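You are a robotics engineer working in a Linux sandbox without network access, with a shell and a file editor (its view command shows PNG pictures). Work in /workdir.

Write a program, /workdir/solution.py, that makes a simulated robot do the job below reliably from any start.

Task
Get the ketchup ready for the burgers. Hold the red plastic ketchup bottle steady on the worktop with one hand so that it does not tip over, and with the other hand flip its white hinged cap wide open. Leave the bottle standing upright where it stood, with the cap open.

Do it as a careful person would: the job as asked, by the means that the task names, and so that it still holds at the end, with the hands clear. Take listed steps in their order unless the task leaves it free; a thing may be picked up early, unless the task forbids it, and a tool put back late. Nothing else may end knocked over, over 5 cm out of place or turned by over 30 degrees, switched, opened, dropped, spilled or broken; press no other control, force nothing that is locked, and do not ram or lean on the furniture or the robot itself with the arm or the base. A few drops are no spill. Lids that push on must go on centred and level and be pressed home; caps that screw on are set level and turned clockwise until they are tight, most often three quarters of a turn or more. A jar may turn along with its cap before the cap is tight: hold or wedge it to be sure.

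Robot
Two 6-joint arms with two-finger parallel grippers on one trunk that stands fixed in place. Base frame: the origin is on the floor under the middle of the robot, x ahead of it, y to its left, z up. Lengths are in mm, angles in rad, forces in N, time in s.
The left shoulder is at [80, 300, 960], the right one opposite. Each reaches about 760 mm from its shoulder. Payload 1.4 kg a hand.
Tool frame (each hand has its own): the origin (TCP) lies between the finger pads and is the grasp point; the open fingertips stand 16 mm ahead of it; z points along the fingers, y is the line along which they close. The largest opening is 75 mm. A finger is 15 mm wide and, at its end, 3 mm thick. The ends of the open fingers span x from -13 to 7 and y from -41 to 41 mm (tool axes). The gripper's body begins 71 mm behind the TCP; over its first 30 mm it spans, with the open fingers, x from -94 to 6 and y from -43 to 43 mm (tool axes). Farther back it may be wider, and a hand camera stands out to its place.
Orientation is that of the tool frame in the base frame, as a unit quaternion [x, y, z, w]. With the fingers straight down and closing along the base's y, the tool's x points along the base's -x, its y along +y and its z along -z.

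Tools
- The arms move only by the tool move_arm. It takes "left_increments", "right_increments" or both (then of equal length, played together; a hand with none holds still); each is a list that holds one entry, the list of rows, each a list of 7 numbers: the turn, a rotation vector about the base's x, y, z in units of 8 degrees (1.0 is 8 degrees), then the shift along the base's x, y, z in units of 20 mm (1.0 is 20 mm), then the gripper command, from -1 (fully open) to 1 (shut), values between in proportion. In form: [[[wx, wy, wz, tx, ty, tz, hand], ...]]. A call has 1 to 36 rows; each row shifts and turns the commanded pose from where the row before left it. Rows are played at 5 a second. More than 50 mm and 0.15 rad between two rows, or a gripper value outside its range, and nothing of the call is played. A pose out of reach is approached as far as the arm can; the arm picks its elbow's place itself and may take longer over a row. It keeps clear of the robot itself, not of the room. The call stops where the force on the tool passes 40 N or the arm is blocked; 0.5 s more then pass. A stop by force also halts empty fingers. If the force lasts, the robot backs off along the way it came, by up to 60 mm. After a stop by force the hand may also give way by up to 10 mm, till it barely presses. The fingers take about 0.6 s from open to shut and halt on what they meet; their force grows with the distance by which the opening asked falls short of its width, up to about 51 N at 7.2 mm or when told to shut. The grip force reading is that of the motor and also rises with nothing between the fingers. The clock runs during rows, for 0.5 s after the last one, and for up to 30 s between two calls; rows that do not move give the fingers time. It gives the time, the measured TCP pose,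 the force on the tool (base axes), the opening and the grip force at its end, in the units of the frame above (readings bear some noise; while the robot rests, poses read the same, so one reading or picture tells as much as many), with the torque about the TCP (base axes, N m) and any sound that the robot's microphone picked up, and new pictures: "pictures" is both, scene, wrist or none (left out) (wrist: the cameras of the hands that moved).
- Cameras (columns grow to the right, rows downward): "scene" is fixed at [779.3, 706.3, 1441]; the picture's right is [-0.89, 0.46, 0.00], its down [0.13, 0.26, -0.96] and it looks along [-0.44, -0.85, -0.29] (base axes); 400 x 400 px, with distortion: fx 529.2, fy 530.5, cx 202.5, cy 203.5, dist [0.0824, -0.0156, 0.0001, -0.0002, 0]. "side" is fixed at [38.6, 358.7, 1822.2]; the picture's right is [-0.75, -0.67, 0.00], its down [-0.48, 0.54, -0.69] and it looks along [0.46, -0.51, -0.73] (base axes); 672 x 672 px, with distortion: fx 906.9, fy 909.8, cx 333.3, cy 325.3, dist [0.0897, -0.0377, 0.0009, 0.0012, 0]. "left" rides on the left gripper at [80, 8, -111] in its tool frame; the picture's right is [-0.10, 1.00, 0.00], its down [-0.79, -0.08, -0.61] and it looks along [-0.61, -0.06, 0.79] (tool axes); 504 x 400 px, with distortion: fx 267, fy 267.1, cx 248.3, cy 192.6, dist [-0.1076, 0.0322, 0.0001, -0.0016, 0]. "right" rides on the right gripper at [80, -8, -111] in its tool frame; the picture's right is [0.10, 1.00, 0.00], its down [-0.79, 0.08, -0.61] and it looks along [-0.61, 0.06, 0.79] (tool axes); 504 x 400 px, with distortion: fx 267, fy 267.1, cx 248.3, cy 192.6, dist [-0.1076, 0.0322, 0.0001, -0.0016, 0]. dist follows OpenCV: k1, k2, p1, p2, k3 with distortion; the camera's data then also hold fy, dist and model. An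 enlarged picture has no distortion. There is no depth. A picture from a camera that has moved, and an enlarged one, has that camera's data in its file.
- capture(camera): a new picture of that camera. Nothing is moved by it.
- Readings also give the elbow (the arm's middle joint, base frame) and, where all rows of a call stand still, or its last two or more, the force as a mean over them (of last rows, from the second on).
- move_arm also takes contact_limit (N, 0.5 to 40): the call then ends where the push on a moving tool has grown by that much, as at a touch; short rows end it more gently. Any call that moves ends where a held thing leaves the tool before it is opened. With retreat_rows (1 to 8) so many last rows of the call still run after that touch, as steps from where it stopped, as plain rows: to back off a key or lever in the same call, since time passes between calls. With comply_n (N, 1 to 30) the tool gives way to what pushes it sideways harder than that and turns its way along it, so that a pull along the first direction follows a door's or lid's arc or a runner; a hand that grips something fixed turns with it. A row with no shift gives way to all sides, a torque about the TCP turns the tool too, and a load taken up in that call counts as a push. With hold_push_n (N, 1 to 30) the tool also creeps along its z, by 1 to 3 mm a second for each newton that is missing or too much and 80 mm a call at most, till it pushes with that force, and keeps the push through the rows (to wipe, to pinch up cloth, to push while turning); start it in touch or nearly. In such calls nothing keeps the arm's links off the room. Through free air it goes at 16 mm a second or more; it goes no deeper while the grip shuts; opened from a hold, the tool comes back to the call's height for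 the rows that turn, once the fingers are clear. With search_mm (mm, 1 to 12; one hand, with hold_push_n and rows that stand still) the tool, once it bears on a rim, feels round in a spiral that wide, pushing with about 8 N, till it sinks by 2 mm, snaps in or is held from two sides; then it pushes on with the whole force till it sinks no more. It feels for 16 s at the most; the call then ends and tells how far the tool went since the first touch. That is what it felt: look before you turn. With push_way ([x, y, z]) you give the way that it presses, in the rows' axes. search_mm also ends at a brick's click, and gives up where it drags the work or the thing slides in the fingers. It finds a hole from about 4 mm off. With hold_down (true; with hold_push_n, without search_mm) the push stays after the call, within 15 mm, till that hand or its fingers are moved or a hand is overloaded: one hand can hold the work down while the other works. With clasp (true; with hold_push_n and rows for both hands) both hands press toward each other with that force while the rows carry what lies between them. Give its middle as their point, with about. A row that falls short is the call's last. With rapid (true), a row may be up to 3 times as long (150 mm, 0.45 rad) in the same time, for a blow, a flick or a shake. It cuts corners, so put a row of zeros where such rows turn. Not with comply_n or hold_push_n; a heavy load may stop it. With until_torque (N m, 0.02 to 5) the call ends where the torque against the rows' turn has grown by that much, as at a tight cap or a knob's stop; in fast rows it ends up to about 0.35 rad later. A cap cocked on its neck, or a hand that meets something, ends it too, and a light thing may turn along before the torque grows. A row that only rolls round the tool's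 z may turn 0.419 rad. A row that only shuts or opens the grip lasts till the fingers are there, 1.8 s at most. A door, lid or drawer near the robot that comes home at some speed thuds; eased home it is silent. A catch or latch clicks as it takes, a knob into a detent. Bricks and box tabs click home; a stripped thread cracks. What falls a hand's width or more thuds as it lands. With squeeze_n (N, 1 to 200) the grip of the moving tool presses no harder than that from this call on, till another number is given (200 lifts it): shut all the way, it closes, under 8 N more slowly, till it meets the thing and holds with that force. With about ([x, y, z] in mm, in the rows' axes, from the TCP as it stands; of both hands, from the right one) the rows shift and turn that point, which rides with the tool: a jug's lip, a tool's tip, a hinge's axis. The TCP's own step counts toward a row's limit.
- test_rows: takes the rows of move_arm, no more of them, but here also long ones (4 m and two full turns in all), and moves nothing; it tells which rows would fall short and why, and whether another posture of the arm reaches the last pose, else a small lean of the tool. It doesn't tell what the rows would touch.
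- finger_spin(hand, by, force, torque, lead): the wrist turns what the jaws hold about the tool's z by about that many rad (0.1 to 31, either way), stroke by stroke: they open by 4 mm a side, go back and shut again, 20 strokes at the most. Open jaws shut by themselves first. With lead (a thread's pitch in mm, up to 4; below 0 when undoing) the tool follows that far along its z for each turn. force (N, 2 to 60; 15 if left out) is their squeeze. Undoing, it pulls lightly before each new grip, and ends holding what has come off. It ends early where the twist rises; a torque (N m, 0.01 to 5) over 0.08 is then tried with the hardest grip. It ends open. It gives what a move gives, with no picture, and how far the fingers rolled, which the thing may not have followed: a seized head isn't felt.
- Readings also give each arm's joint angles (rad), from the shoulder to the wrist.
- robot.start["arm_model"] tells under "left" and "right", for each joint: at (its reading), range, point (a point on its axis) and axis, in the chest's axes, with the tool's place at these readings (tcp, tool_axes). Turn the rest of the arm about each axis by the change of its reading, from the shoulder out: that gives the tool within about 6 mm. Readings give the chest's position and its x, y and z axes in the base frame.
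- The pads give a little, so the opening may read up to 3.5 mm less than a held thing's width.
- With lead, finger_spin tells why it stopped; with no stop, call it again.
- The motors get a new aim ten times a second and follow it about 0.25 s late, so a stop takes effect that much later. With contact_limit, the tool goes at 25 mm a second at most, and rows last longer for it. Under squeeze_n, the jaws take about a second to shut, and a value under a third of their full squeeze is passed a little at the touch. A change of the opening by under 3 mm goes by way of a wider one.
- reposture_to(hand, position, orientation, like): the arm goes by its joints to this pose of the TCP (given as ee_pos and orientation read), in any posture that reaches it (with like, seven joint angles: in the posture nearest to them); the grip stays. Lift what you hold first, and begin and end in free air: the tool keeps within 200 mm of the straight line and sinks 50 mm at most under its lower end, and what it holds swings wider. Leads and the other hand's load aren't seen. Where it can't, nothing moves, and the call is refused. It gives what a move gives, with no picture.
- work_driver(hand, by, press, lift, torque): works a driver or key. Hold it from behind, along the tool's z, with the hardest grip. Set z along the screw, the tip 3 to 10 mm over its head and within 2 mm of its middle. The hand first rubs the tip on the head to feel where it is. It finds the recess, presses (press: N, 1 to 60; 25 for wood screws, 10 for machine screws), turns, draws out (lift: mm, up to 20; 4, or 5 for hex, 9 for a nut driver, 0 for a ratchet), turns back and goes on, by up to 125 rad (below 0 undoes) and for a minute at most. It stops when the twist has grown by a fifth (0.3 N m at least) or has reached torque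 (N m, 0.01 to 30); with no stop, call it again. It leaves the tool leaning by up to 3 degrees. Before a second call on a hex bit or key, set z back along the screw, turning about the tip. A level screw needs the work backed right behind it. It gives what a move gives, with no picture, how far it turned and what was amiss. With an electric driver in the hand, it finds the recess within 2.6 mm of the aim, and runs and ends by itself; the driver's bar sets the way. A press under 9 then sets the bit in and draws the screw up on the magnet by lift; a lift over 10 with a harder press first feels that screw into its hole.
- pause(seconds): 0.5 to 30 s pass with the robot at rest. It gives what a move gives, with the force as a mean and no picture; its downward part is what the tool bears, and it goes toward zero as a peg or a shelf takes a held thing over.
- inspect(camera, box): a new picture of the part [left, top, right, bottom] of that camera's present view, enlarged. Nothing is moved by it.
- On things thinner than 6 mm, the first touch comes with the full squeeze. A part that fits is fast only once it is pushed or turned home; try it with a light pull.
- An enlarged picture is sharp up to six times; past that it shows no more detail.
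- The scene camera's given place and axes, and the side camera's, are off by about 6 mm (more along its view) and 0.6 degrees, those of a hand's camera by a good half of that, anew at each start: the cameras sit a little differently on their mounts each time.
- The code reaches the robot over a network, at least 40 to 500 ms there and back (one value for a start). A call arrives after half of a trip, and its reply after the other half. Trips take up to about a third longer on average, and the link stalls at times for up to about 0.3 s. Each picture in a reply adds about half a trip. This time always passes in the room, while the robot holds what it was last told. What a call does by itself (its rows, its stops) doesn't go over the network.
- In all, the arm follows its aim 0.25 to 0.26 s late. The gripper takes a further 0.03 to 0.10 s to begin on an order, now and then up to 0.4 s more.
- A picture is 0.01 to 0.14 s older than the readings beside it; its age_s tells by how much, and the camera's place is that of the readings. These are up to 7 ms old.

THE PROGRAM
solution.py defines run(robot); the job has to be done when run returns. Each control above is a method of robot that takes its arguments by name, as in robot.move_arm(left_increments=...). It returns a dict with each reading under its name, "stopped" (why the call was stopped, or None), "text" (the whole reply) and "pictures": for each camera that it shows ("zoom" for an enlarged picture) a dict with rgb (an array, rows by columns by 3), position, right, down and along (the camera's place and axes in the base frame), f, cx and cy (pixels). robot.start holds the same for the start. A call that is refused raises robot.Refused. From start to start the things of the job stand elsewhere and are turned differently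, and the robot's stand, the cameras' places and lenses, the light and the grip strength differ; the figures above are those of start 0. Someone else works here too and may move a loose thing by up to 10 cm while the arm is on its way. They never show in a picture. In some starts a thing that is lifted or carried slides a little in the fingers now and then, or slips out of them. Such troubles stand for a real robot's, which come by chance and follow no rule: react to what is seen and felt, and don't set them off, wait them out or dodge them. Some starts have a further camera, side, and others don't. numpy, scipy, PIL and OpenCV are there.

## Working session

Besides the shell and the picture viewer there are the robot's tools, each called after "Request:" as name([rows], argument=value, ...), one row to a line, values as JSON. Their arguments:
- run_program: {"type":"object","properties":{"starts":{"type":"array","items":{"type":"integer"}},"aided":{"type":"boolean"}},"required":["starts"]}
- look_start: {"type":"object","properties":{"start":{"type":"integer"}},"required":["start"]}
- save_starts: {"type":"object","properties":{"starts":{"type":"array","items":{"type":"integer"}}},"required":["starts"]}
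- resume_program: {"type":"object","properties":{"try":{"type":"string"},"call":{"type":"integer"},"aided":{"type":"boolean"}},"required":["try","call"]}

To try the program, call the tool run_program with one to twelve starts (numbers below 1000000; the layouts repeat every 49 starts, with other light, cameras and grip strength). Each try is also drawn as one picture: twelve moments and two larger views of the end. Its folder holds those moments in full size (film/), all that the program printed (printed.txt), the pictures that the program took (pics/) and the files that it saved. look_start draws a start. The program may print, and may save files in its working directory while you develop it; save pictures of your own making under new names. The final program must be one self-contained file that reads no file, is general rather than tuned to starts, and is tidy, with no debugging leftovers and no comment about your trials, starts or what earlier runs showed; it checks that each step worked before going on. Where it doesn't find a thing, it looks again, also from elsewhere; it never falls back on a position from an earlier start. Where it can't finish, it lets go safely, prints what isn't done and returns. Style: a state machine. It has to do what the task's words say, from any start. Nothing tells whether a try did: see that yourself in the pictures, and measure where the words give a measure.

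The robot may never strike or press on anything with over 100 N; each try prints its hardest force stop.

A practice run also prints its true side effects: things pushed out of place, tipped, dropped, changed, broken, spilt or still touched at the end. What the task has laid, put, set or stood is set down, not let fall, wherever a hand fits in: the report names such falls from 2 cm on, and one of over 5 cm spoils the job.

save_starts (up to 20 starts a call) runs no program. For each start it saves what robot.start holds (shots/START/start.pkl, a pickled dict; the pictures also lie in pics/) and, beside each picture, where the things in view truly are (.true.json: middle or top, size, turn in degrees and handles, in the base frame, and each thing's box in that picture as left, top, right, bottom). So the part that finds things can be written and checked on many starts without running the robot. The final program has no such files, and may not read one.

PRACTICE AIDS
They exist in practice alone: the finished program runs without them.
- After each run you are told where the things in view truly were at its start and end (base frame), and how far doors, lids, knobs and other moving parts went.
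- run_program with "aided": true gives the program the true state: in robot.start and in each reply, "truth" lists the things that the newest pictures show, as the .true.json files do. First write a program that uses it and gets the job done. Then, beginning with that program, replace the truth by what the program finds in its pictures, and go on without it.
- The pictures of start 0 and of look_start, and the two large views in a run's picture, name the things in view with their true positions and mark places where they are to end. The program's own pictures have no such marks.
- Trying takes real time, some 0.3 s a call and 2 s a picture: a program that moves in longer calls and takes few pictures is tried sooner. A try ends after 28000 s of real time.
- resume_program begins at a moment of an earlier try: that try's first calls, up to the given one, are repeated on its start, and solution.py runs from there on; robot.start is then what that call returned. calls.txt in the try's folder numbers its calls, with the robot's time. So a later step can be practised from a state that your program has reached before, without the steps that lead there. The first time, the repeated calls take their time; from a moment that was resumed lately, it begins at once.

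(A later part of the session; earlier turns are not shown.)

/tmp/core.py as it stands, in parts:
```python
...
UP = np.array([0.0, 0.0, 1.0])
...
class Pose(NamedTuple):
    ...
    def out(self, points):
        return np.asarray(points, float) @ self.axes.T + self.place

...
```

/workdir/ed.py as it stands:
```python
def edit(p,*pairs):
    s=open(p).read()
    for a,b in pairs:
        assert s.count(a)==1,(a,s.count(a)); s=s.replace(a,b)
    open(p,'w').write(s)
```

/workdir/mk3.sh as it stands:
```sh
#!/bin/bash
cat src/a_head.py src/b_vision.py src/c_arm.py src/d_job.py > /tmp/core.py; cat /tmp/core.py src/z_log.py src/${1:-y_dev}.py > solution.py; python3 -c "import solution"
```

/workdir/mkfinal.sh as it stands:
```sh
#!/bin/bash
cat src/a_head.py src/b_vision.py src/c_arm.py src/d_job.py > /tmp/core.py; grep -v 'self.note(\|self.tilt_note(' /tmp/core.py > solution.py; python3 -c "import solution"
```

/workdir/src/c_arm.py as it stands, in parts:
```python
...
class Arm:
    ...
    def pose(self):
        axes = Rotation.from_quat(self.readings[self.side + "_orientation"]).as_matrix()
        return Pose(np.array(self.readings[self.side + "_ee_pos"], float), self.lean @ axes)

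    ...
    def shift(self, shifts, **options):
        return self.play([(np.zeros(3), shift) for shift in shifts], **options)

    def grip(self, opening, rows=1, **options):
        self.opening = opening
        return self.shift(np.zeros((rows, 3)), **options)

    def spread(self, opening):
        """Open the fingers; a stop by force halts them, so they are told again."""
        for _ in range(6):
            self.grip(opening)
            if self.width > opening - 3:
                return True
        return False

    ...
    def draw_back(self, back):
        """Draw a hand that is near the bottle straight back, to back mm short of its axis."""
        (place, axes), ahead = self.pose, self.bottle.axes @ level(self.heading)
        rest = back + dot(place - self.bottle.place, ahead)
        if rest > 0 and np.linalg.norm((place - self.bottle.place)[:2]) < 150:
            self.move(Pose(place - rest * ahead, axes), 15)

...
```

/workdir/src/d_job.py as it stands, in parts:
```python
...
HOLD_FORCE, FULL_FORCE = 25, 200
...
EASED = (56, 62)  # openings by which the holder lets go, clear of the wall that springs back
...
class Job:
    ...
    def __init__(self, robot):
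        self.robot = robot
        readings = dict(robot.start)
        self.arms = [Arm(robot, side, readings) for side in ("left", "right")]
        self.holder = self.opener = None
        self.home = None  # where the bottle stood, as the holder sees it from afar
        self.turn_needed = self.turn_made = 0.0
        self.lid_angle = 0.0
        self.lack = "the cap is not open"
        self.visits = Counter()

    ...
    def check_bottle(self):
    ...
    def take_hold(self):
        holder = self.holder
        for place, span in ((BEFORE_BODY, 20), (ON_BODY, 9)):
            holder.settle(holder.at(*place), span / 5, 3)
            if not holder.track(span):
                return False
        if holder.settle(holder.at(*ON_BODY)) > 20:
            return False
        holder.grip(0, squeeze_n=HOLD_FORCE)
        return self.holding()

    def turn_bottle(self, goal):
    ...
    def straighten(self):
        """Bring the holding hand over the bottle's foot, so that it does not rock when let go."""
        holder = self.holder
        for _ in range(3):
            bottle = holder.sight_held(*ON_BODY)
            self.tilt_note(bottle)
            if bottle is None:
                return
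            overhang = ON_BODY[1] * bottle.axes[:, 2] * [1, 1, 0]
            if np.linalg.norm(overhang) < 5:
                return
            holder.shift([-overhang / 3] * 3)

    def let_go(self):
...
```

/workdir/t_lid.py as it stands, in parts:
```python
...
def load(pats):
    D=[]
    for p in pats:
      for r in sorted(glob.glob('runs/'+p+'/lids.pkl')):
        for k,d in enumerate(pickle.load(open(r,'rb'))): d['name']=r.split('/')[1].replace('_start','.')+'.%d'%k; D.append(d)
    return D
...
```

View /tmp/a.png

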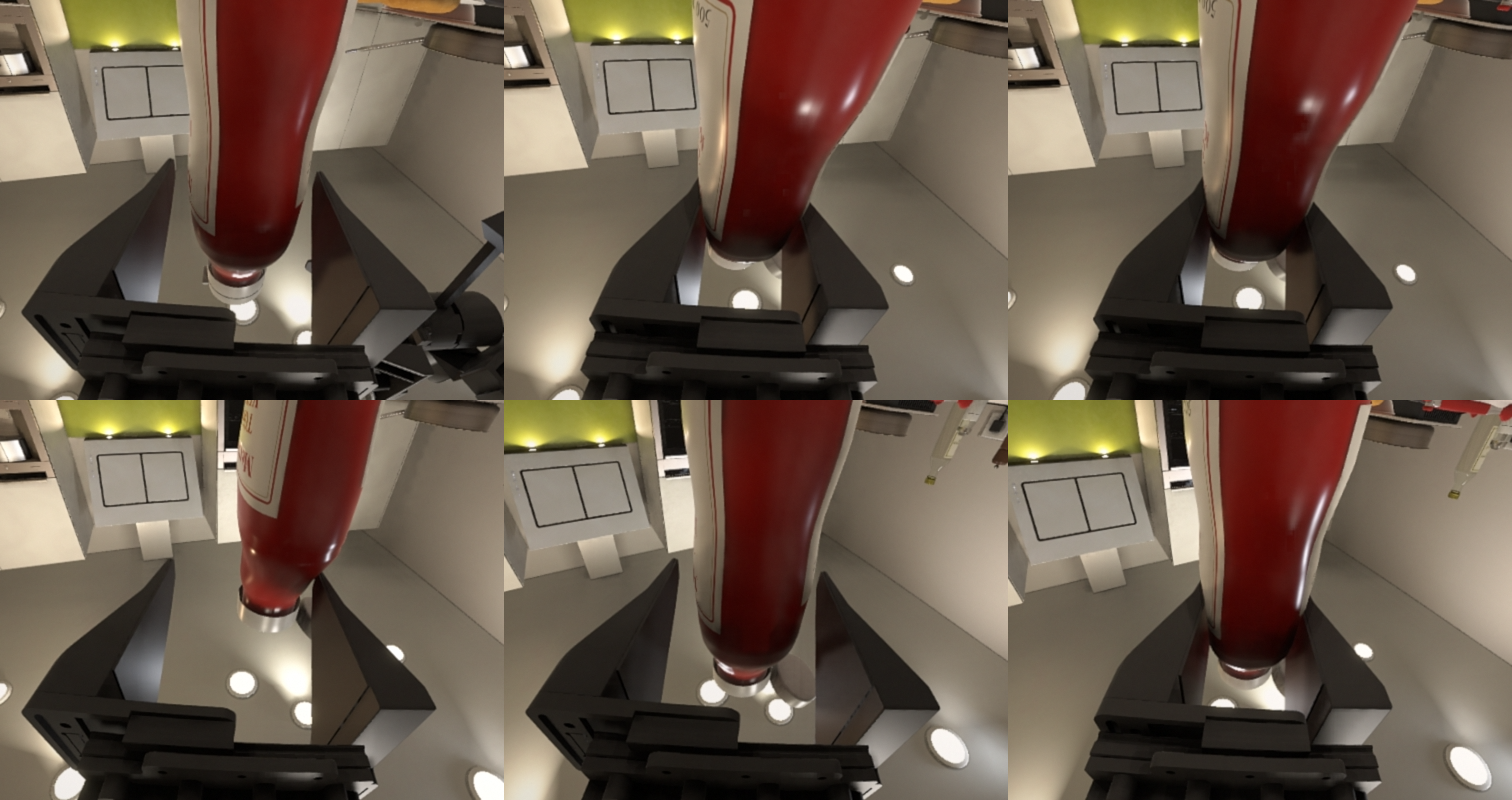

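View /workdir/runs/070_start4276/film.png

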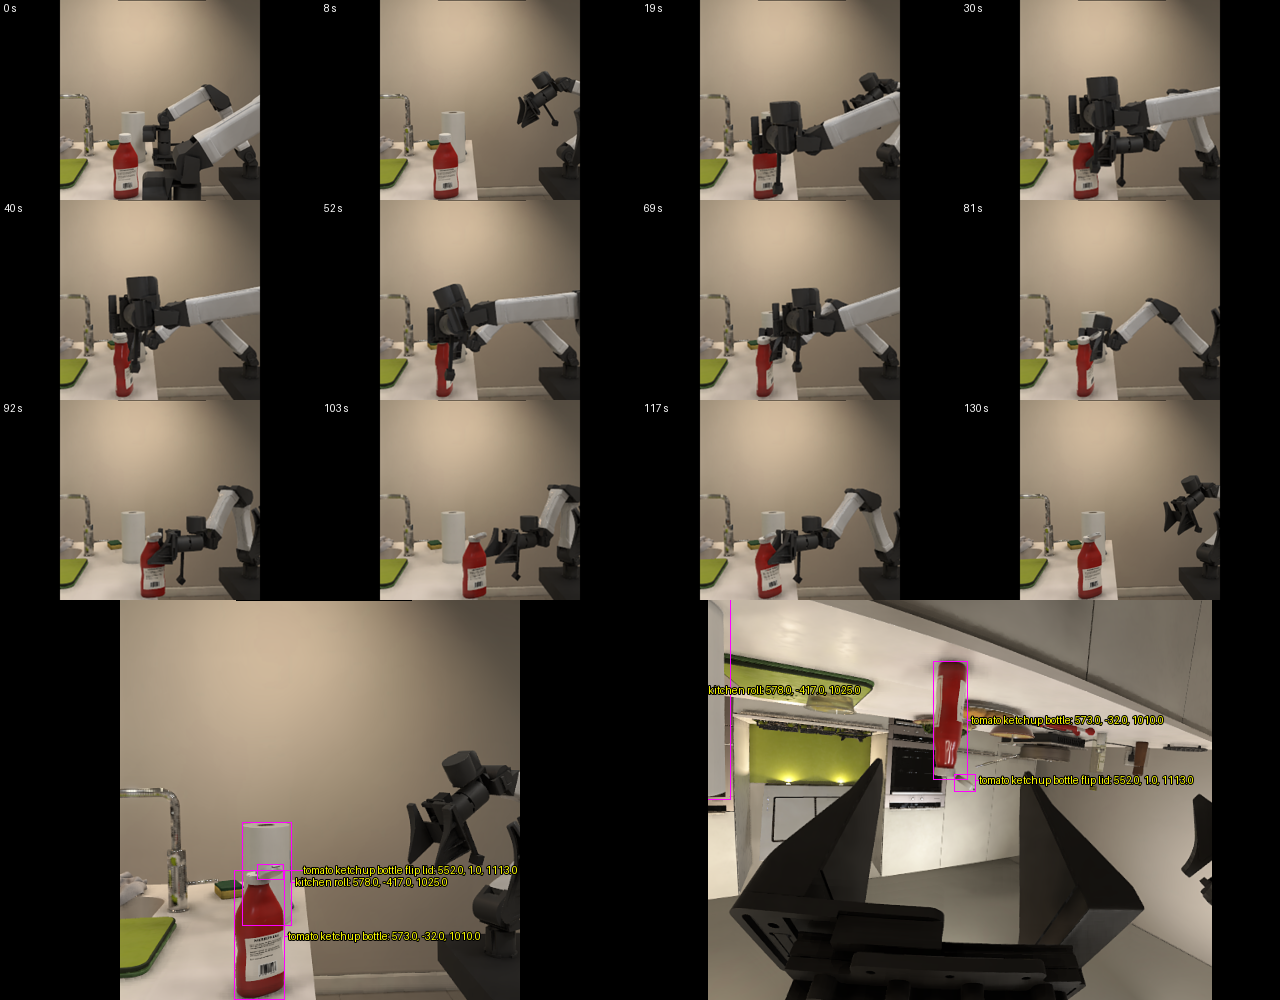

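```bash
cd /workdir; cp -r src dev/src_v3; python3 - <<'E'
from ed import edit
edit('src/d_job.py',
('''        self.turn_needed = self.turn_made = 0.0
        self.lid_angle''','''        self.grip_height = None  # the holder's height when it took the standing bottle
        self.turn_needed = self.turn_made = 0.0
        self.lid_angle'''),
('''        holder.grip(0, squeeze_n=HOLD_FORCE)
''','''        holder.grip(0, squeeze_n=HOLD_FORCE)
        self.grip_height = holder.pose.place[2]
'''),
('''        """Bring the holding hand over the bottle's foot, so that it does not rock when let go."""
        holder = self.holder
''','''        """Bring the holder down over the bottle's foot, so that it does not rock when let go."""
        holder, most = self.holder, np.inf
'''),
('''            if np.linalg.norm(overhang) < 5:
                return
            holder.shift([-overhang / 3] * 3)
''','''            if not 5 < np.linalg.norm(overhang) < most:
                return
            most = 0.7 * np.linalg.norm(overhang)  # if it shrinks less, the foot is being dragged
            sink = min(self.grip_height - holder.pose.place[2], 0) * UP
            holder.shift([sink] + [-overhang / 3] * 3)
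'''))
E
./mk3.sh y_dev; python3 mkstate.py 070_start4276 79 <<'E'
class X(Dev):
    def go(s):
        s.grip_height=1027; s.turn_made=0
        s.straighten()
        for o in EASED: s.holder.grip(o,2)
        s.holder.spread(75); s.holder.draw_back(90); s.check_bottle()
E
```

```text
(no output)
```

Request:
resume_program(try="070_start4276", call=79, aided=true)

```text
start 4276: the program ran to its end; ended at 93 s after 9 calls; force stops 1, the hardest at 40 N; side effects: none; picture: runs/071_start4276/film.png
truly, at the start (base frame, mm): tomato ketchup bottle middle [586.0, -27.0, 1008.0], turned 14.0 degrees; tomato ketchup bottle flip lid middle [586.0, -27.0, 1110.0], turned to -0.0 degrees (shut 0.0, open 150.0); kitchen roll middle [578.0, -417.0, 1025.0], turned -60.0 degrees; dish brush middle [550.0, -625.0, 930.0], turned -78.0 degrees
truly, at the end (base frame, mm): tomato ketchup bottle middle [550.0, -29.0, 1010.0]; tomato ketchup bottle flip lid middle [542.0, 10.0, 1113.0], turned to 150.0 degrees (shut 0.0, open 150.0); kitchen roll middle [578.0, -417.0, 1025.0], turned -60.0 degrees
truly, parts that move: tomato ketchup bottle flip lid turns from 0 (shut) to 150 (open) degrees: -0 at the start, -0 to 150 on the way, 150 at the end
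 tilt [12,-4]/ [12,-4] 37; tilt [9,-4]/ [9,-4] 35; 85 away [-36,-3,1] [-31,-2,-2];
```

```bash
cd /workdir; python3 trace.py 071_start4276 right; python3 - <<'E'
import pickle
L=pickle.load(open('runs/071_start4276/out.pkl','rb'))
for n,k,r in L[:3]: print(r.get('truth'))
E
```

```text
0    truth [581.0, -27.0, 1012.0] [598.0, -8.0, 1108.0] 14 0.21 150.0 1113.0
2    truth [563.0, -31.0, 1011.0] [575.0, -14.0, 1108.0] 14 0.16 150.0 1112.0
2 r 4 [0,0,0] [-25,0,-6] -> [559,-31,1031] [16,-3,5] w38 F [3,2,1] 
4    truth [549.0, -29.0, 1010.0] [544.0, -10.0, 1106.0] 12 -0.01 150.0 1109.0
4 r 2 [0,0,0] [0,0,0] -> [557,-29,1026] [16,-2,5] w56 F [3,1,0] 
5 r 2 [0,0,0] [0,0,0] -> [556,-29,1026] [17,-2,5] w62 F [3,1,0] 
6 r 1 [0,0,0] [0,0,0] -> [556,-29,1026] [17,-2,5] w75 F [2,0,-1] 
7 r 5 [0,0,0] [-57,-18,0] -> [499,-46,1014] [17,0,4] w75 F [4,3,-1] 
8 r 3 [2,-2,1] [-21,-15,45] -> [479,-63,1066] [17,-3,5] w75 F [4,3,-1] 
[{'name': 'tomato ketchup bottle', 'centre': [581.0, -27.0, 1012.0], 'corners': [[621.0, -40.0, 1089.0], [613.0, -2.0, 1044.0], [526.0, -15.0, 925.0], [535.0, -53.0, 923.0]], 'top_z': 1113.0}, {'name': 'tomato ketchup bottle flip lid', 'centre': [595.0, 11.0, 1116.0], 'handles': [[594.0, 28.0, 1130.0]], 'moves': 'turns', 'axis': [-0.95, -0.24, 0.21], 'pivot': [598.0, -8.0, 1108.0], 'now': 150.0, 'shut_open': [0.0, 150.0]}, {'name': 'kitchen roll', 'centre': [578.0, -417.0, 1025.0], 'size': [112.0, 112.0, 230.0], 'yaw': -60.0, 'tilt': 0, 'foot_top_z': [910.0, 1140.0]}]
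[{'name': 'tomato ketchup bottle', 'centre': [581.0, -27.0, 1012.0], 'corners': [[621.0, -40.0, 1089.0], [613.0, -2.0, 1044.0], [526.0, -15.0, 925.0], [535.0, -53.0, 923.0]], 'top_z': 1113.0}, {'name': 'tomato ketchup bottle flip lid', 'centre': [595.0, 11.0, 1116.0], 'handles': [[594.0, 28.0, 1130.0]], 'moves': 'turns', 'axis': [-0.95, -0.24, 0.21], 'pivot': [598.0, -8.0, 1108.0], 'now': 150.0, 'shut_open': [0.0, 150.0]}, {'name': 'serving platter', 'centre': [832.0, 225.0, 920.0], 'size': [300.0, 187.0, 20.0], 'yaw': -90.0, 'tilt': 0, 'foot_top_z': [910.0, 930.0]}, {'name': 'kitchen roll', 'centre': [578.0, -417.0, 1025.0], 'size': [112.0, 112.0, 230.0], 'yaw': -60.0, 'tilt': 0, 'foot_top_z': [910.0, 1140.0]}, {'name': 'bun top', 'centre': [831.0, 282.0, 931.0], 'corners': [[871.0, 245.0, 927.0], [873.0, 318.0, 931.0], [789.0, 316.0, 929.0], [790.0, 244.0, 927.0]], 'top_z': 948.0}, {'name': 'mayonnaise tub', 'centre': [978.0, -197.0, 946.0], 'size': [132.0, 129.0, 41.0], 'yaw': -90.0, 'tilt': 0, 'foot_top_z': [925.0, 966.0]}]
[{'name': 'tomato ketchup bottle', 'centre': [563.0, -31.0, 1011.0], 'corners': [[599.0, -46.0, 1089.0], [597.0, -9.0, 1029.0], [514.0, -17.0, 920.0], [518.0, -51.0, 919.0]], 'top_z': 1112.0}, {'name': 'tomato ketchup bottle flip lid', 'centre': [571.0, 5.0, 1116.0], 'handles': [[570.0, 21.0, 1131.0]], 'moves': 'turns', 'axis': [-0.96, -0.24, 0.16], 'pivot': [575.0, -14.0, 1108.0], 'now': 150.0, 'shut_open': [0.0, 150.0]}, {'name': 'kitchen roll', 'centre': [578.0, -417.0, 1025.0], 'size': [112.0, 112.0, 230.0], 'yaw': -60.0, 'tilt': 0, 'foot_top_z': [910.0, 1140.0]}, {'name': 'serving platter', 'centre': [832.0, 225.0, 920.0], 'size': [300.0, 187.0, 20.0], 'yaw': -90.0, 'tilt': 0, 'foot_top_z': [910.0, 930.0]}, {'name': 'bun top', 'centre': [831.0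, 282.0, 931.0], 'corners': [[871.0, 245.0, 927.0], [873.0, 318.0, 931.0], [789.0, 316.0, 929.0], [790.0, 244.0, 927.0]], 'top_z': 948.0}]
```

```bash
cd /workdir; python3 - <<'E'
from ed import edit
edit('src/d_job.py',
('''            sink = min(self.grip_height - holder.pose.place[2], 0) * UP
''','''            sink = min(self.grip_height - 10 - holder.pose.place[2], 0) * UP
'''))
E
./mk3.sh y_dev; python3 mkstate.py 070_start4276 79 <<'E'
class X(Dev):
    def go(s):
        s.grip_height=1027; s.turn_made=0
        s.straighten()
        for o in EASED: s.holder.grip(o,2)
        s.holder.spread(75); s.holder.draw_back(90); s.check_bottle()
E
```

```text
(no output)
```

Request:
resume_program(try="070_start4276", call=79, aided=true)

```text
start 4276: the program ran to its end; ended at 95 s after 11 calls; force stops 0; side effects: none; picture: runs/072_start4276/film.png
truly, at the start (base frame, mm): tomato ketchup bottle middle [586.0, -27.0, 1008.0], turned 14.0 degrees; tomato ketchup bottle flip lid middle [586.0, -27.0, 1110.0], turned to -0.0 degrees (shut 0.0, open 150.0); kitchen roll middle [578.0, -417.0, 1025.0], turned -60.0 degrees; dish brush middle [550.0, -625.0, 930.0], turned -78.0 degrees
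truly, at the end (base frame, mm): tomato ketchup bottle middle [553.0, -30.0, 1010.0]; tomato ketchup bottle flip lid middle [543.0, 8.0, 1113.0], turned to 150.0 degrees (shut 0.0, open 150.0); kitchen roll middle [578.0, -417.0, 1025.0], turned -60.0 degrees; bun top middle [831.0, 169.0, 931.0]
truly, parts that move: tomato ketchup bottle flip lid turns from 0 (shut) to 150 (open) degrees: -0 at the start, -0 to 150 on the way, 150 at the end
 tilt [12,-4]/ [11,-4] 35; tilt [6,-3]/ [8,-2] 28; tilt [1,-2]/ [-1,-1] 30; 78 away [-30,-4,1] [-28,-3,-2];
```

```bash
cd /workdir; python3 trace.py 072_start4276 right; grep -ho "turn -\?[0-9]*/[-0-9]* ;.*away[^;]*;\|N  tilt.*away[^;]*;\|N / .*away[^;]*;" runs/06[679]*/printed.txt runs/070*/printed.txt
```

```text
0    truth [581.0, -27.0, 1012.0] [598.0, -8.0, 1108.0] 14 0.21 150.0 1113.0
2    truth [566.0, -30.0, 1010.0] [573.0, -13.0, 1107.0] 14 0.11 150.0 1111.0
2 r 4 [0,0,0] [-24,0,-16] -> [561,-30,1029] [16,-5,5] w38 F [6,2,0] 
4    truth [555.0, -32.0, 1008.0] [553.0, -16.0, 1106.0] 16 0.02 150.0 1108.0
4 r 4 [0,0,0] [-17,0,-12] -> [548,-31,1027] [16,-6,6] w38 F [6,2,2] 
6 r 2 [0,0,0] [0,0,0] -> [541,-29,1005] [17,-2,5] w56 F [2,0,0] 
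7 r 2 [0,0,0] [0,0,0] -> [541,-29,1005] [16,-2,5] w62 F [1,1,0] 
8 r 1 [0,0,0] [0,0,0] -> [541,-29,1005] [17,-2,5] w75 F [2,0,0] 
9 r 4 [0,0,0] [-43,-14,0] -> [497,-42,992] [17,0,4] w75 F [4,2,-2] 
10 r 3 [2,-2,1] [-20,-20,68] -> [477,-61,1063] [17,-3,5] w75 F [2,1,-3] 
turn 58/57 ; tilt [0,0]/ [1,0] 54; 84 away [13,5,-2] [9,6,2];
turn -64/-64 ; tilt [3,-3]/ [2,-3] 33; tilt [2,-2]/ [1,-3] 39; tilt [3,-2]/ [1,-3] 32; 77 away [-22,17,0] [-26,18,2]; 78 37 tilt [2,0]/ [0,-1] 42; 78 away [-11,5,-1] [-14,3,2];
N  tilt [1,0]/ [0,1] 47; 71 away [-1,-1,0] [-2,1,2];
turn 36/37 ; tilt [0,0]/ [0,0] 42; 75 away [-3,-2,0] [-5,0,2];
turn 10/12 ; tilt [1,-1]/ [3,-2] 47; tilt [0,-1]/ [2,-2] 46; tilt [0,-2]/ [2,-2] 47; 84 away [0,-18,0] [-2,-13,2];
turn -62/-64 ; tilt [3,-2]/ [4,-1] 48; tilt [2,-2]/ [3,-1] 53; tilt [2,-1]/ [2,-1] 53; 82 away [-6,4,-1] [-8,2,2];
N  tilt [0,1]/ [0,1] 54; 75 away [0,-1,0] [-1,1,2];
turn 36/37 ; tilt [0,0]/ [-2,0] 37; 65 away [0,0,0] [-3,2,2];
turn 10/11 ; tilt [2,-1]/ [3,0] 46; tilt [1,0]/ [3,0] 46; tilt [1,-1]/ [1,0] 45; 79 away [4,-15,-1] [1,-10,2];
turn -64/-63 ; tilt [-4,-1]/ [-1,0] 53; 86 away [7,-5,-3] [6,-5,2];
turn -62/-65 ;/ None 6; 82 away [-20,2,0] ;
turn 36/38 ;/ [0,-1] 41; 70 away [-6,-3,0] ;
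turn 12/12 ;/ [0,0] 47; 82 away [0,-1,0] ;
turn -65/-63 ;/ [3,-2] 40;/ [2,-2] 38;/ [2,-1] 42; 68 away [1,4,-1] ;
turn -62/-64 ;/ [1,-1] 28; 86 away [-14,4,0] ;
turn 56/57 ;/ [2,1] 49;/ [2,0] 54; 72 away [1,3,-1] ;
turn 62/62 ;/ [0,-4] 31;/ [0,-4] 50;/ [0,-3] 52; 75 away [17,20,0] ; 63 36/ [1,-1] 41; 74 away [0,19,-1] ;
turn -63/-62 ;/ [2,1] 46; 80 away [4,-10,-2] ;
turn -8/-9 ;/ [0,-1] 55; 70 away [2,4,-1] ;
turn -73/-72 ;/ [1,-1] 39; 73 away [4,-6,4] ;
N / [0,0] 53; 68 away [1,9,2] ;
turn -35/-36 ;/ [0,1] 52; 83 away [2,-5,-1] ;
turn -62/-65 ;/ [4,-2] 43;/ [3,-2] 43;/ [3,-1] 26; 76 away [-4,6,-1] ;
turn -62/-64 ;/ [11,-4] 36;/ [11,-3] 34;/ [11,-3] 31; 16 96 88 away [-94,4,-2] ; 78 31/ [3,1] 28;/ [1,0] 27; 85 away [-10,-5,-2] ;
turn 62/63 ;/ [4,-4] 52;/ [0,-4] 49;/ [3,-4] 51; 74 away [5,29,0] ; 67 38/ [3,0] 54;/ [3,0] 55;/ [2,0] 55; 80 away [-4,10,-1] ;
turn 58/60 ;/ [-1,-2] 50;/ [0,-2] 49; 78 away [-2,-2,1] ;
turn -73/-72 ;/ [-1,-1] 25; 75 away [6,-8,0] ;
turn 39/38 ;/ [-1,2] 26;/ [0,2] 27; 69 away [8,-1,-1] ;
turn -44/-42 ;/ [2,-1] 41; 76 away [17,-3,-1] ;
turn -6/-8 ;/ [1,0] 33; 64 away [2,6,-1] ;
turn 27/27 ;/ [0,2] 48; 88 away [7,-5,-2] ;
turn -53/-51 ;/ [2,-5] 44;/ [1,-4] 55;/ [1,-2] 44; 80 away [18,-7,-2] ;
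turn 24/25 ;/ [2,0] 45; 89 away [3,-7,-2] ;
turn 22/22 ;/ [4,0] 48;/ [-2,1] 47; 91 away [2,-3,0] ;
```

```bash
cd /workdir; python3 - <<'E'
from ed import edit
edit('src/d_job.py',
('''            most = 0.7 * np.linalg.norm(overhang)  # if it shrinks less, the foot is being dragged
            sink = min(self.grip_height - 10 - holder.pose.place[2], 0) * UP
            holder.shift([sink] + [-overhang / 3] * 3)
''','''            most = 0.8 * np.linalg.norm(overhang)  # if it shrinks less, the foot is being dragged
            raised = max(holder.pose.place[2] - self.grip_height, 0)
            holder.shift([-(raised + 10) * UP] + [-overhang / 3] * 3 + [0 * UP, 10 * UP])
'''))
E
./mk3.sh y_dev; python3 mkstate.py 070_start4276 79 <<'E'
class X(Dev):
    def go(s):
        s.grip_height=1027; s.turn_made=0
        s.straighten()
        for o in EASED: s.holder.grip(o,2)
        s.holder.spread(75); s.holder.draw_back(90); s.check_bottle()
E
```

```text
(no output)
```

Request:
resume_program(try="070_start4276", call=79, aided=true)

```text
start 4276: the program ran to its end; ended at 93 s after 9 calls; force stops 0; side effects: none; picture: runs/073_start4276/film.png
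truly, at the start (base frame, mm): tomato ketchup bottle middle [586.0, -27.0, 1008.0], turned 14.0 degrees; tomato ketchup bottle flip lid middle [586.0, -27.0, 1110.0], turned to -0.0 degrees (shut 0.0, open 150.0); kitchen roll middle [578.0, -417.0, 1025.0], turned -60.0 degrees; dish brush middle [550.0, -625.0, 930.0], turned -78.0 degrees
truly, at the end (base frame, mm): tomato ketchup bottle middle [551.0, -30.0, 1010.0]; tomato ketchup bottle flip lid middle [543.0, 9.0, 1113.0], turned to 150.0 degrees (shut 0.0, open 150.0); kitchen roll middle [578.0, -417.0, 1025.0], turned -60.0 degrees; bun top middle [831.0, 169.0, 931.0]
truly, parts that move: tomato ketchup bottle flip lid turns from 0 (shut) to 150 (open) degrees: -0 at the start, -0 to 150 on the way, 150 at the end
 tilt [12,-4]/ [11,-4] 35; tilt [8,-3]/ [11,-2] 29; 72 away [-32,-3,1] [-30,-3,-2];
```

```bash
cd /workdir; python3 trace.py 073_start4276 right
```

```text
0    truth [581.0, -27.0, 1012.0] [598.0, -8.0, 1108.0] 14 0.21 150.0 1113.0
2    truth [563.0, -31.0, 1011.0] [572.0, -13.0, 1108.0] 14 0.14 150.0 1112.0
2 r 6 [0,0,0] [-24,0,-6] -> [559,-31,1031] [16,-4,5] w38 F [2,1,-4] 
4    truth [551.0, -29.0, 1010.0] [546.0, -10.0, 1106.0] 12 -0.01 150.0 1109.0
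4 r 2 [0,0,0] [0,0,0] -> [556,-29,1020] [17,-1,4] w56 F [1,1,-1] 
5 r 2 [0,0,0] [0,0,0] -> [556,-29,1019] [17,-1,4] w62 F [1,0,0] 
6 r 1 [0,0,0] [0,0,0] -> [556,-29,1019] [17,-1,4] w75 F [2,0,-1] 
7 r 4 [0,0,0] [-57,-18,0] -> [500,-44,1015] [17,0,4] w75 F [5,2,0] 
8 r 3 [2,-1,1] [-23,-17,45] -> [478,-62,1066] [17,-3,6] w75 F [5,3,-2] 
```

```bash
cd /workdir; ./mkfinal.sh; cp solution.py dev/solution_v3.py; awk 'length>100' solution.py; grep -n "note\|pickle\|open(\|truth\|print" solution.py; python3 -m pyflakes solution.py 2>&1 | head; wc -l solution.py; md5sum solution.py
```

```text
687:                print(f"The robot refused a call: {refusal}")
851:        print(f"Done: the bottle stands in place, its cap about {self.lid_angle} degrees open.")
861:        print(f"Not done: {self.lack}.")
python3.13: No module named pyflakes
989 solution.py
dddeef681da98b2d89fe740fb0f06cba  solution.py
```

Request:
run_program(starts=[6027,6028,6029,6030,6031,6032,6033,6034,6035,6036,6037,6040])

```text
start 6027: the program ran to its end; ended at 102 s after 94 calls; force stops 0; side effects: none; picture: runs/074_start6027/film.png
truly, at the start (base frame, mm): tomato ketchup bottle middle [514.0, 23.0, 1008.0], turned 153.0 degrees; tomato ketchup bottle flip lid middle [514.0, 23.0, 1110.0], turned to -0.0 degrees (shut 0.0, open 150.0); kitchen roll middle [478.0, -517.0, 1025.0], turned -60.0 degrees; tongs middle [668.0, 466.0, 925.0], turned 92.0 degrees; bun top middle [731.0, 182.0, 931.0]
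truly, at the end (base frame, mm): tomato ketchup bottle middle [525.0, 29.0, 1010.0]; tomato ketchup bottle flip lid middle [508.0, -7.0, 1114.0], turned to 148.8 degrees (shut 0.0, open 150.0); kitchen roll middle [478.0, -517.0, 1025.0], turned -60.0 degrees
truly, parts that move: tomato ketchup bottle flip lid turns from 0 (shut) to 150 (open) degrees: -0 at the start, -0 to 150 on the way, 148.8 at the end
Done: the bottle stands in place, its cap about 150 degrees open.

start 6028: the program ran to its end; ended at 119 s after 93 calls; force stops 1, the hardest at 40 N; side effects: none; picture: runs/074_start6028/film.png
truly, at the start (base frame, mm): tomato ketchup bottle middle [579.0, -108.0, 1008.0], turned -1.0 degrees; tomato ketchup bottle flip lid middle [579.0, -108.0, 1110.0], turned to -0.0 degrees (shut 0.0, open 150.0); kitchen roll middle [478.0, -417.0, 1025.0], turned -60.0 degrees; bun top middle [731.0, 282.0, 931.0]; serving platter middle [732.0, 225.0, 920.0], turned -90.0 degrees; tongs middle [668.0, 566.0, 925.0], turned 92.0 degrees; bun top middle [731.0, 169.0, 931.0]
truly, at the end (base frame, mm): tomato ketchup bottle middle [583.0, -101.0, 1010.0]; tomato ketchup bottle flip lid middle [585.0, -62.0, 1113.0], turned to 150.0 degrees (shut 0.0, open 150.0); kitchen roll middle [478.0, -417.0, 1025.0], turned -60.0 degrees
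truly, parts that move: tomato ketchup bottle flip lid turns from 0 (shut) to 150 (open) degrees: -0 at the start, -0 to 150 on the way, 150 at the end; tap spout turns from -35 (shut) to 35 (open) degrees: 0 at the start, 0 to 0 on the way, 0 at the end; tap lever turns from 0 (shut) to 50 (open) degrees: -0 at the start, -0 to -0 on the way, -0 at the end
Done: the bottle stands in place, its cap about 150 degrees open.

start 6029: the program ran to its end; ended at 101 s after 92 calls; force stops 1, the hardest at 40 N; side effects: none; picture: runs/074_start6029/film.png
truly, at the start (base frame, mm): tomato ketchup bottle middle [491.0, 28.0, 1008.0], turned -16.0 degrees; tomato ketchup bottle flip lid middle [491.0, 28.0, 1110.0], turned to -0.0 degrees (shut 0.0, open 150.0); kitchen roll middle [478.0, -417.0, 1025.0], turned -60.0 degrees; dish brush middle [450.0, -625.0, 930.0], turned -78.0 degrees; bun top middle [731.0, 282.0, 931.0]; serving platter middle [732.0, 225.0, 920.0], turned -90.0 degrees; tongs middle [668.0, 566.0, 925.0], turned 92.0 degrees; bun top middle [731.0, 169.0, 931.0]
truly, at the end (base frame, mm): tomato ketchup bottle middle [503.0, 40.0, 1010.0]; tomato ketchup bottle flip lid middle [511.0, 78.0, 1113.0], turned to 150.0 degrees (shut 0.0, open 150.0); kitchen roll middle [478.0, -417.0, 1025.0], turned -60.0 degrees
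truly, parts that move: tomato ketchup bottle flip lid turns from 0 (shut) to 150 (open) degrees: -0 at the start, -0 to 150 on the way, 150 at the end
Done: the bottle stands in place, its cap about 150 degrees open.

start 6030: the program ran to its end; ended at 102 s after 105 calls; force stops 1, the hardest at 40 N; side effects: none; picture: runs/074_start6030/film.png
truly, at the start (base frame, mm): tomato ketchup bottle middle [463.0, -44.0, 1008.0], turned -18.0 degrees; tomato ketchup bottle flip lid middle [463.0, -44.0, 1110.0], turned to -0.0 degrees (shut 0.0, open 150.0); kitchen roll middle [478.0, -417.0, 1025.0], turned -60.0 degrees; dish brush middle [450.0, -625.0, 930.0], turned -78.0 degrees; bun top middle [731.0, 282.0, 931.0]; serving platter middle [732.0, 225.0, 920.0], turned -90.0 degrees; tongs middle [668.0, 566.0, 925.0], turned 92.0 degrees; bun top middle [731.0, 169.0, 931.0]
truly, at the end (base frame, mm): tomato ketchup bottle middle [471.0, -37.0, 1010.0]; tomato ketchup bottle flip lid middle [483.0, 0.0, 1113.0], turned to 150.0 degrees (shut 0.0, open 150.0); kitchen roll middle [478.0, -417.0, 1025.0], turned -60.0 degrees
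truly, parts that move: tomato ketchup bottle flip lid turns from 0 (shut) to 150 (open) degrees: -0 at the start, -0 to 150 on the way, 150 at the end
Done: the bottle stands in place, its cap about 150 degrees open.

start 6031: the program ran to its end; ended at 104 s after 93 calls; force stops 1, the hardest at 40 N; side effects: none; picture: runs/074_start6031/film.png
truly, at the start (base frame, mm): tomato ketchup bottle middle [484.0, 46.0, 1008.0], turned 179.0 degrees; tomato ketchup bottle flip lid middle [484.0, 46.0, 1110.0], turned to -0.0 degrees (shut 0.0, open 150.0); kitchen roll middle [528.0, -417.0, 1025.0], turned -60.0 degrees; dish brush middle [500.0, -625.0, 930.0], turned -78.0 degrees
truly, at the end (base frame, mm): tomato ketchup bottle middle [490.0, 34.0, 1010.0]; tomato ketchup bottle flip lid middle [486.0, -6.0, 1113.0], turned to 150.0 degrees (shut 0.0, open 150.0); kitchen roll middle [528.0, -417.0, 1025.0], turned -60.0 degrees
truly, parts that move: tomato ketchup bottle flip lid turns from 0 (shut) to 150 (open) degrees: -0 at the start, -0 to 150 on the way, 150 at the end
Done: the bottle stands in place, its cap about 150 degrees open.

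start 6032: the program ran to its end; ended at 152 s after 106 calls; force stops 0; side effects: none; picture: runs/074_start6032/film.png
truly, at the start (base frame, mm): tomato ketchup bottle middle [492.0, 102.0, 1008.0], turned 9.0 degrees; tomato ketchup bottle flip lid middle [492.0, 102.0, 1110.0], turned to -0.0 degrees (shut 0.0, open 150.0); kitchen roll middle [428.0, -417.0, 1025.0], turned -60.0 degrees; dish brush middle [400.0, -625.0, 930.0], turned -78.0 degrees; washing-up liquid middle [410.0, -800.0, 979.0], turned -90.0 degrees; bun top middle [681.0, 282.0, 931.0]; serving platter middle [682.0, 225.0, 920.0], turned -90.0 degrees; sponge middle [550.0, -680.0, 926.0]; bun top middle [681.0, 169.0, 931.0]; tongs middle [618.0, 566.0, 925.0], turned 92.0 degrees
truly, at the end (base frame, mm): tomato ketchup bottle middle [495.0, 113.0, 1010.0]; tomato ketchup bottle flip lid middle [488.0, 152.0, 1113.0], turned to 150.0 degrees (shut 0.0, open 150.0); kitchen roll middle [428.0, -417.0, 1025.0], turned -60.0 degrees; bun top middle [681.0, 169.0, 931.0]; bun top middle [681.0, 282.0, 931.0]
truly, parts that move: tomato ketchup bottle flip lid turns from 0 (shut) to 150 (open) degrees: -0 at the start, -0 to 150 on the way, 150 at the end
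Done: the bottle stands in place, its cap about 147 degrees open.

start 6033: the program ran to its end; ended at 100 s after 89 calls; force stops 0; side effects: none; picture: runs/074_start6033/film.png
truly, at the start (base frame, mm): tomato ketchup bottle middle [516.0, 191.0, 1008.0], turned 144.0 degrees; tomato ketchup bottle flip lid middle [516.0, 191.0, 1110.0], turned to -0.0 degrees (shut 0.0, open 150.0); kitchen roll middle [478.0, -367.0, 1025.0], turned -60.0 degrees; dish brush middle [450.0, -575.0, 930.0], turned -78.0 degrees; serving platter middle [732.0, 275.0, 920.0], turned -90.0 degrees; bun top middle [731.0, 332.0, 931.0]; bun top middle [731.0, 219.0, 931.0]
truly, at the end (base frame, mm): tomato ketchup bottle middle [508.0, 186.0, 1010.0]; tomato ketchup bottle flip lid middle [482.0, 157.0, 1113.0], turned to 150.0 degrees (shut 0.0, open 150.0); kitchen roll middle [478.0, -367.0, 1025.0], turned -60.0 degrees
truly, parts that move: tomato ketchup bottle flip lid turns from 0 (shut) to 150 (open) degrees: -0 at the start, -0 to 150 on the way, 150 at the end
Done: the bottle stands in place, its cap about 150 degrees open.

start 6034: the program ran to its end; ended at 106 s after 95 calls; force stops 0; side effects: none; picture: runs/074_start6034/film.png
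truly, at the start (base frame, mm): tomato ketchup bottle middle [455.0, -66.0, 1008.0], turned -116.0 degrees; tomato ketchup bottle flip lid middle [455.0, -66.0, 1110.0], turned to -0.0 degrees (shut 0.0, open 150.0); kitchen roll middle [478.0, -417.0, 1025.0], turned -60.0 degrees; dish brush middle [450.0, -625.0, 930.0], turned -78.0 degrees; bun top middle [731.0, 282.0, 931.0]; serving platter middle [732.0, 225.0, 920.0], turned -90.0 degrees; tongs middle [668.0, 566.0, 925.0], turned 92.0 degrees; bun top middle [731.0, 169.0, 931.0]
truly, at the end (base frame, mm): tomato ketchup bottle middle [454.0, -67.0, 1010.0]; tomato ketchup bottle flip lid middle [489.0, -86.0, 1113.0], turned to 150.0 degrees (shut 0.0, open 150.0); kitchen roll middle [478.0, -417.0, 1025.0], turned -60.0 degrees
truly, parts that move: tomato ketchup bottle flip lid turns from 0 (shut) to 150 (open) degrees: -0 at the start, -0 to 150 on the way, 150 at the end
Done: the bottle stands in place, its cap about 150 degrees open.

start 6035: the program ran to its end; ended at 98 s after 100 calls; force stops 0; side effects: none; picture: runs/074_start6035/film.png
truly, at the start (base frame, mm): tomato ketchup bottle middle [527.0, 145.0, 1008.0], turned 120.0 degrees; tomato ketchup bottle flip lid middle [527.0, 145.0, 1110.0], turned to -0.0 degrees (shut 0.0, open 150.0); kitchen roll middle [478.0, -367.0, 1025.0], turned -60.0 degrees; dish brush middle [450.0, -575.0, 930.0], turned -78.0 degrees; serving platter middle [732.0, 275.0, 920.0], turned -90.0 degrees; bun top middle [731.0, 332.0, 931.0]; bun top middle [731.0, 219.0, 931.0]
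truly, at the end (base frame, mm): tomato ketchup bottle middle [527.0, 150.0, 1010.0]; tomato ketchup bottle flip lid middle [491.0, 133.0, 1113.0], turned to 150.0 degrees (shut 0.0, open 150.0); kitchen roll middle [478.0, -367.0, 1025.0], turned -60.0 degrees
truly, parts that move: tomato ketchup bottle flip lid turns from 0 (shut) to 150 (open) degrees: -0 at the start, -0 to 150 on the way, 150 at the end
Done: the bottle stands in place, its cap about 147 degrees open.

start 6036: the program ran to its end; ended at 94 s after 94 calls; force stops 1, the hardest at 40 N; side effects: none; picture: runs/074_start6036/film.png
truly, at the start (base frame, mm): tomato ketchup bottle middle [490.0, -22.0, 1008.0], turned 37.0 degrees; tomato ketchup bottle flip lid middle [490.0, -22.0, 1110.0], turned to -0.0 degrees (shut 0.0, open 150.0); kitchen roll middle [528.0, -367.0, 1025.0], turned -60.0 degrees; dish brush middle [500.0, -575.0, 930.0], turned -78.0 degrees
truly, at the end (base frame, mm): tomato ketchup bottle middle [478.0, -27.0, 1010.0]; tomato ketchup bottle flip lid middle [454.0, 4.0, 1114.0], turned to 148.9 degrees (shut 0.0, open 150.0); kitchen roll middle [528.0, -367.0, 1025.0], turned -60.0 degrees
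truly, parts that move: tomato ketchup bottle flip lid turns from 0 (shut) to 150 (open) degrees: -0 at the start, -0 to 148.9 on the way, 148.9 at the end
Done: the bottle stands in place, its cap about 147 degrees open.

start 6037: the program ran to its end; ended at 248 s after 213 calls; force stops 1, the hardest at 50 N; side effects: none; picture: runs/074_start6037/film.png
truly, at the start (base frame, mm): tomato ketchup bottle middle [443.0, -111.0, 1008.0], turned -156.0 degrees; tomato ketchup bottle flip lid middle [443.0, -111.0, 1110.0], turned to -0.0 degrees (shut 0.0, open 150.0); kitchen roll middle [428.0, -417.0, 1025.0], turned -60.0 degrees; dish brush middle [400.0, -625.0, 930.0], turned -78.0 degrees; bun top middle [681.0, 282.0, 931.0]; washing-up liquid middle [410.0, -800.0, 979.0], turned -90.0 degrees; serving platter middle [682.0, 225.0, 920.0], turned -90.0 degrees; washing-up liquid pump middle [420.0, -800.0, 1079.0], slid to -0.0 (shut 0.0, open 13.0); bun top middle [681.0, 169.0, 931.0]; sponge middle [550.0, -680.0, 926.0]; tongs middle [618.0, 566.0, 925.0], turned 92.0 degrees; tap lever middle [654.0, -595.0, 965.0], turned to -0.0 degrees (shut 0.0, open 50.0)
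truly, at the end (base frame, mm): tomato ketchup bottle middle [449.0, -124.0, 1010.0]; tomato ketchup bottle flip lid middle [459.0, -162.0, 1113.0], turned to 150.0 degrees (shut 0.0, open 150.0); kitchen roll middle [428.0, -417.0, 1025.0], turned -60.0 degrees
truly, parts that move: tomato ketchup bottle flip lid turns from 0 (shut) to 150 (open) degrees: -0 at the start, -0 to 150 on the way, 150 at the end; washing-up liquid pump slides from 0 (shut) to 13 (open) mm: -0 at the start, -0 to -0 on the way, -0 at the end; tap lever turns from 0 (shut) to 50 (open) degrees: -0 at the start, -0 to -0 on the way, -0 at the end
Done: the bottle stands in place, its cap about 147 degrees open.

start 6040: the program ran to its end; ended at 134 s after 92 calls; force stops 0; side effects: none; picture: runs/074_start6040/film.png
truly, at the start (base frame, mm): tomato ketchup bottle middle [586.0, -27.0, 1008.0], turned 14.0 degrees; tomato ketchup bottle flip lid middle [586.0, -27.0, 1110.0], turned to -0.0 degrees (shut 0.0, open 150.0); kitchen roll middle [578.0, -417.0, 1025.0], turned -60.0 degrees; bun top middle [831.0, 282.0, 931.0]; serving platter middle [832.0, 225.0, 920.0], turned -90.0 degrees
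truly, at the end (base frame, mm): tomato ketchup bottle middle [571.0, -22.0, 1010.0]; tomato ketchup bottle flip lid middle [560.0, 16.0, 1113.0], turned to 150.0 degrees (shut 0.0, open 150.0); kitchen roll middle [578.0, -417.0, 1025.0], turned -60.0 degrees
truly, parts that move: tomato ketchup bottle flip lid turns from 0 (shut) to 150 (open) degrees: -0 at the start, -0 to 150 on the way, 150 at the end
Done: the bottle stands in place, its cap about 150 degrees open.
```

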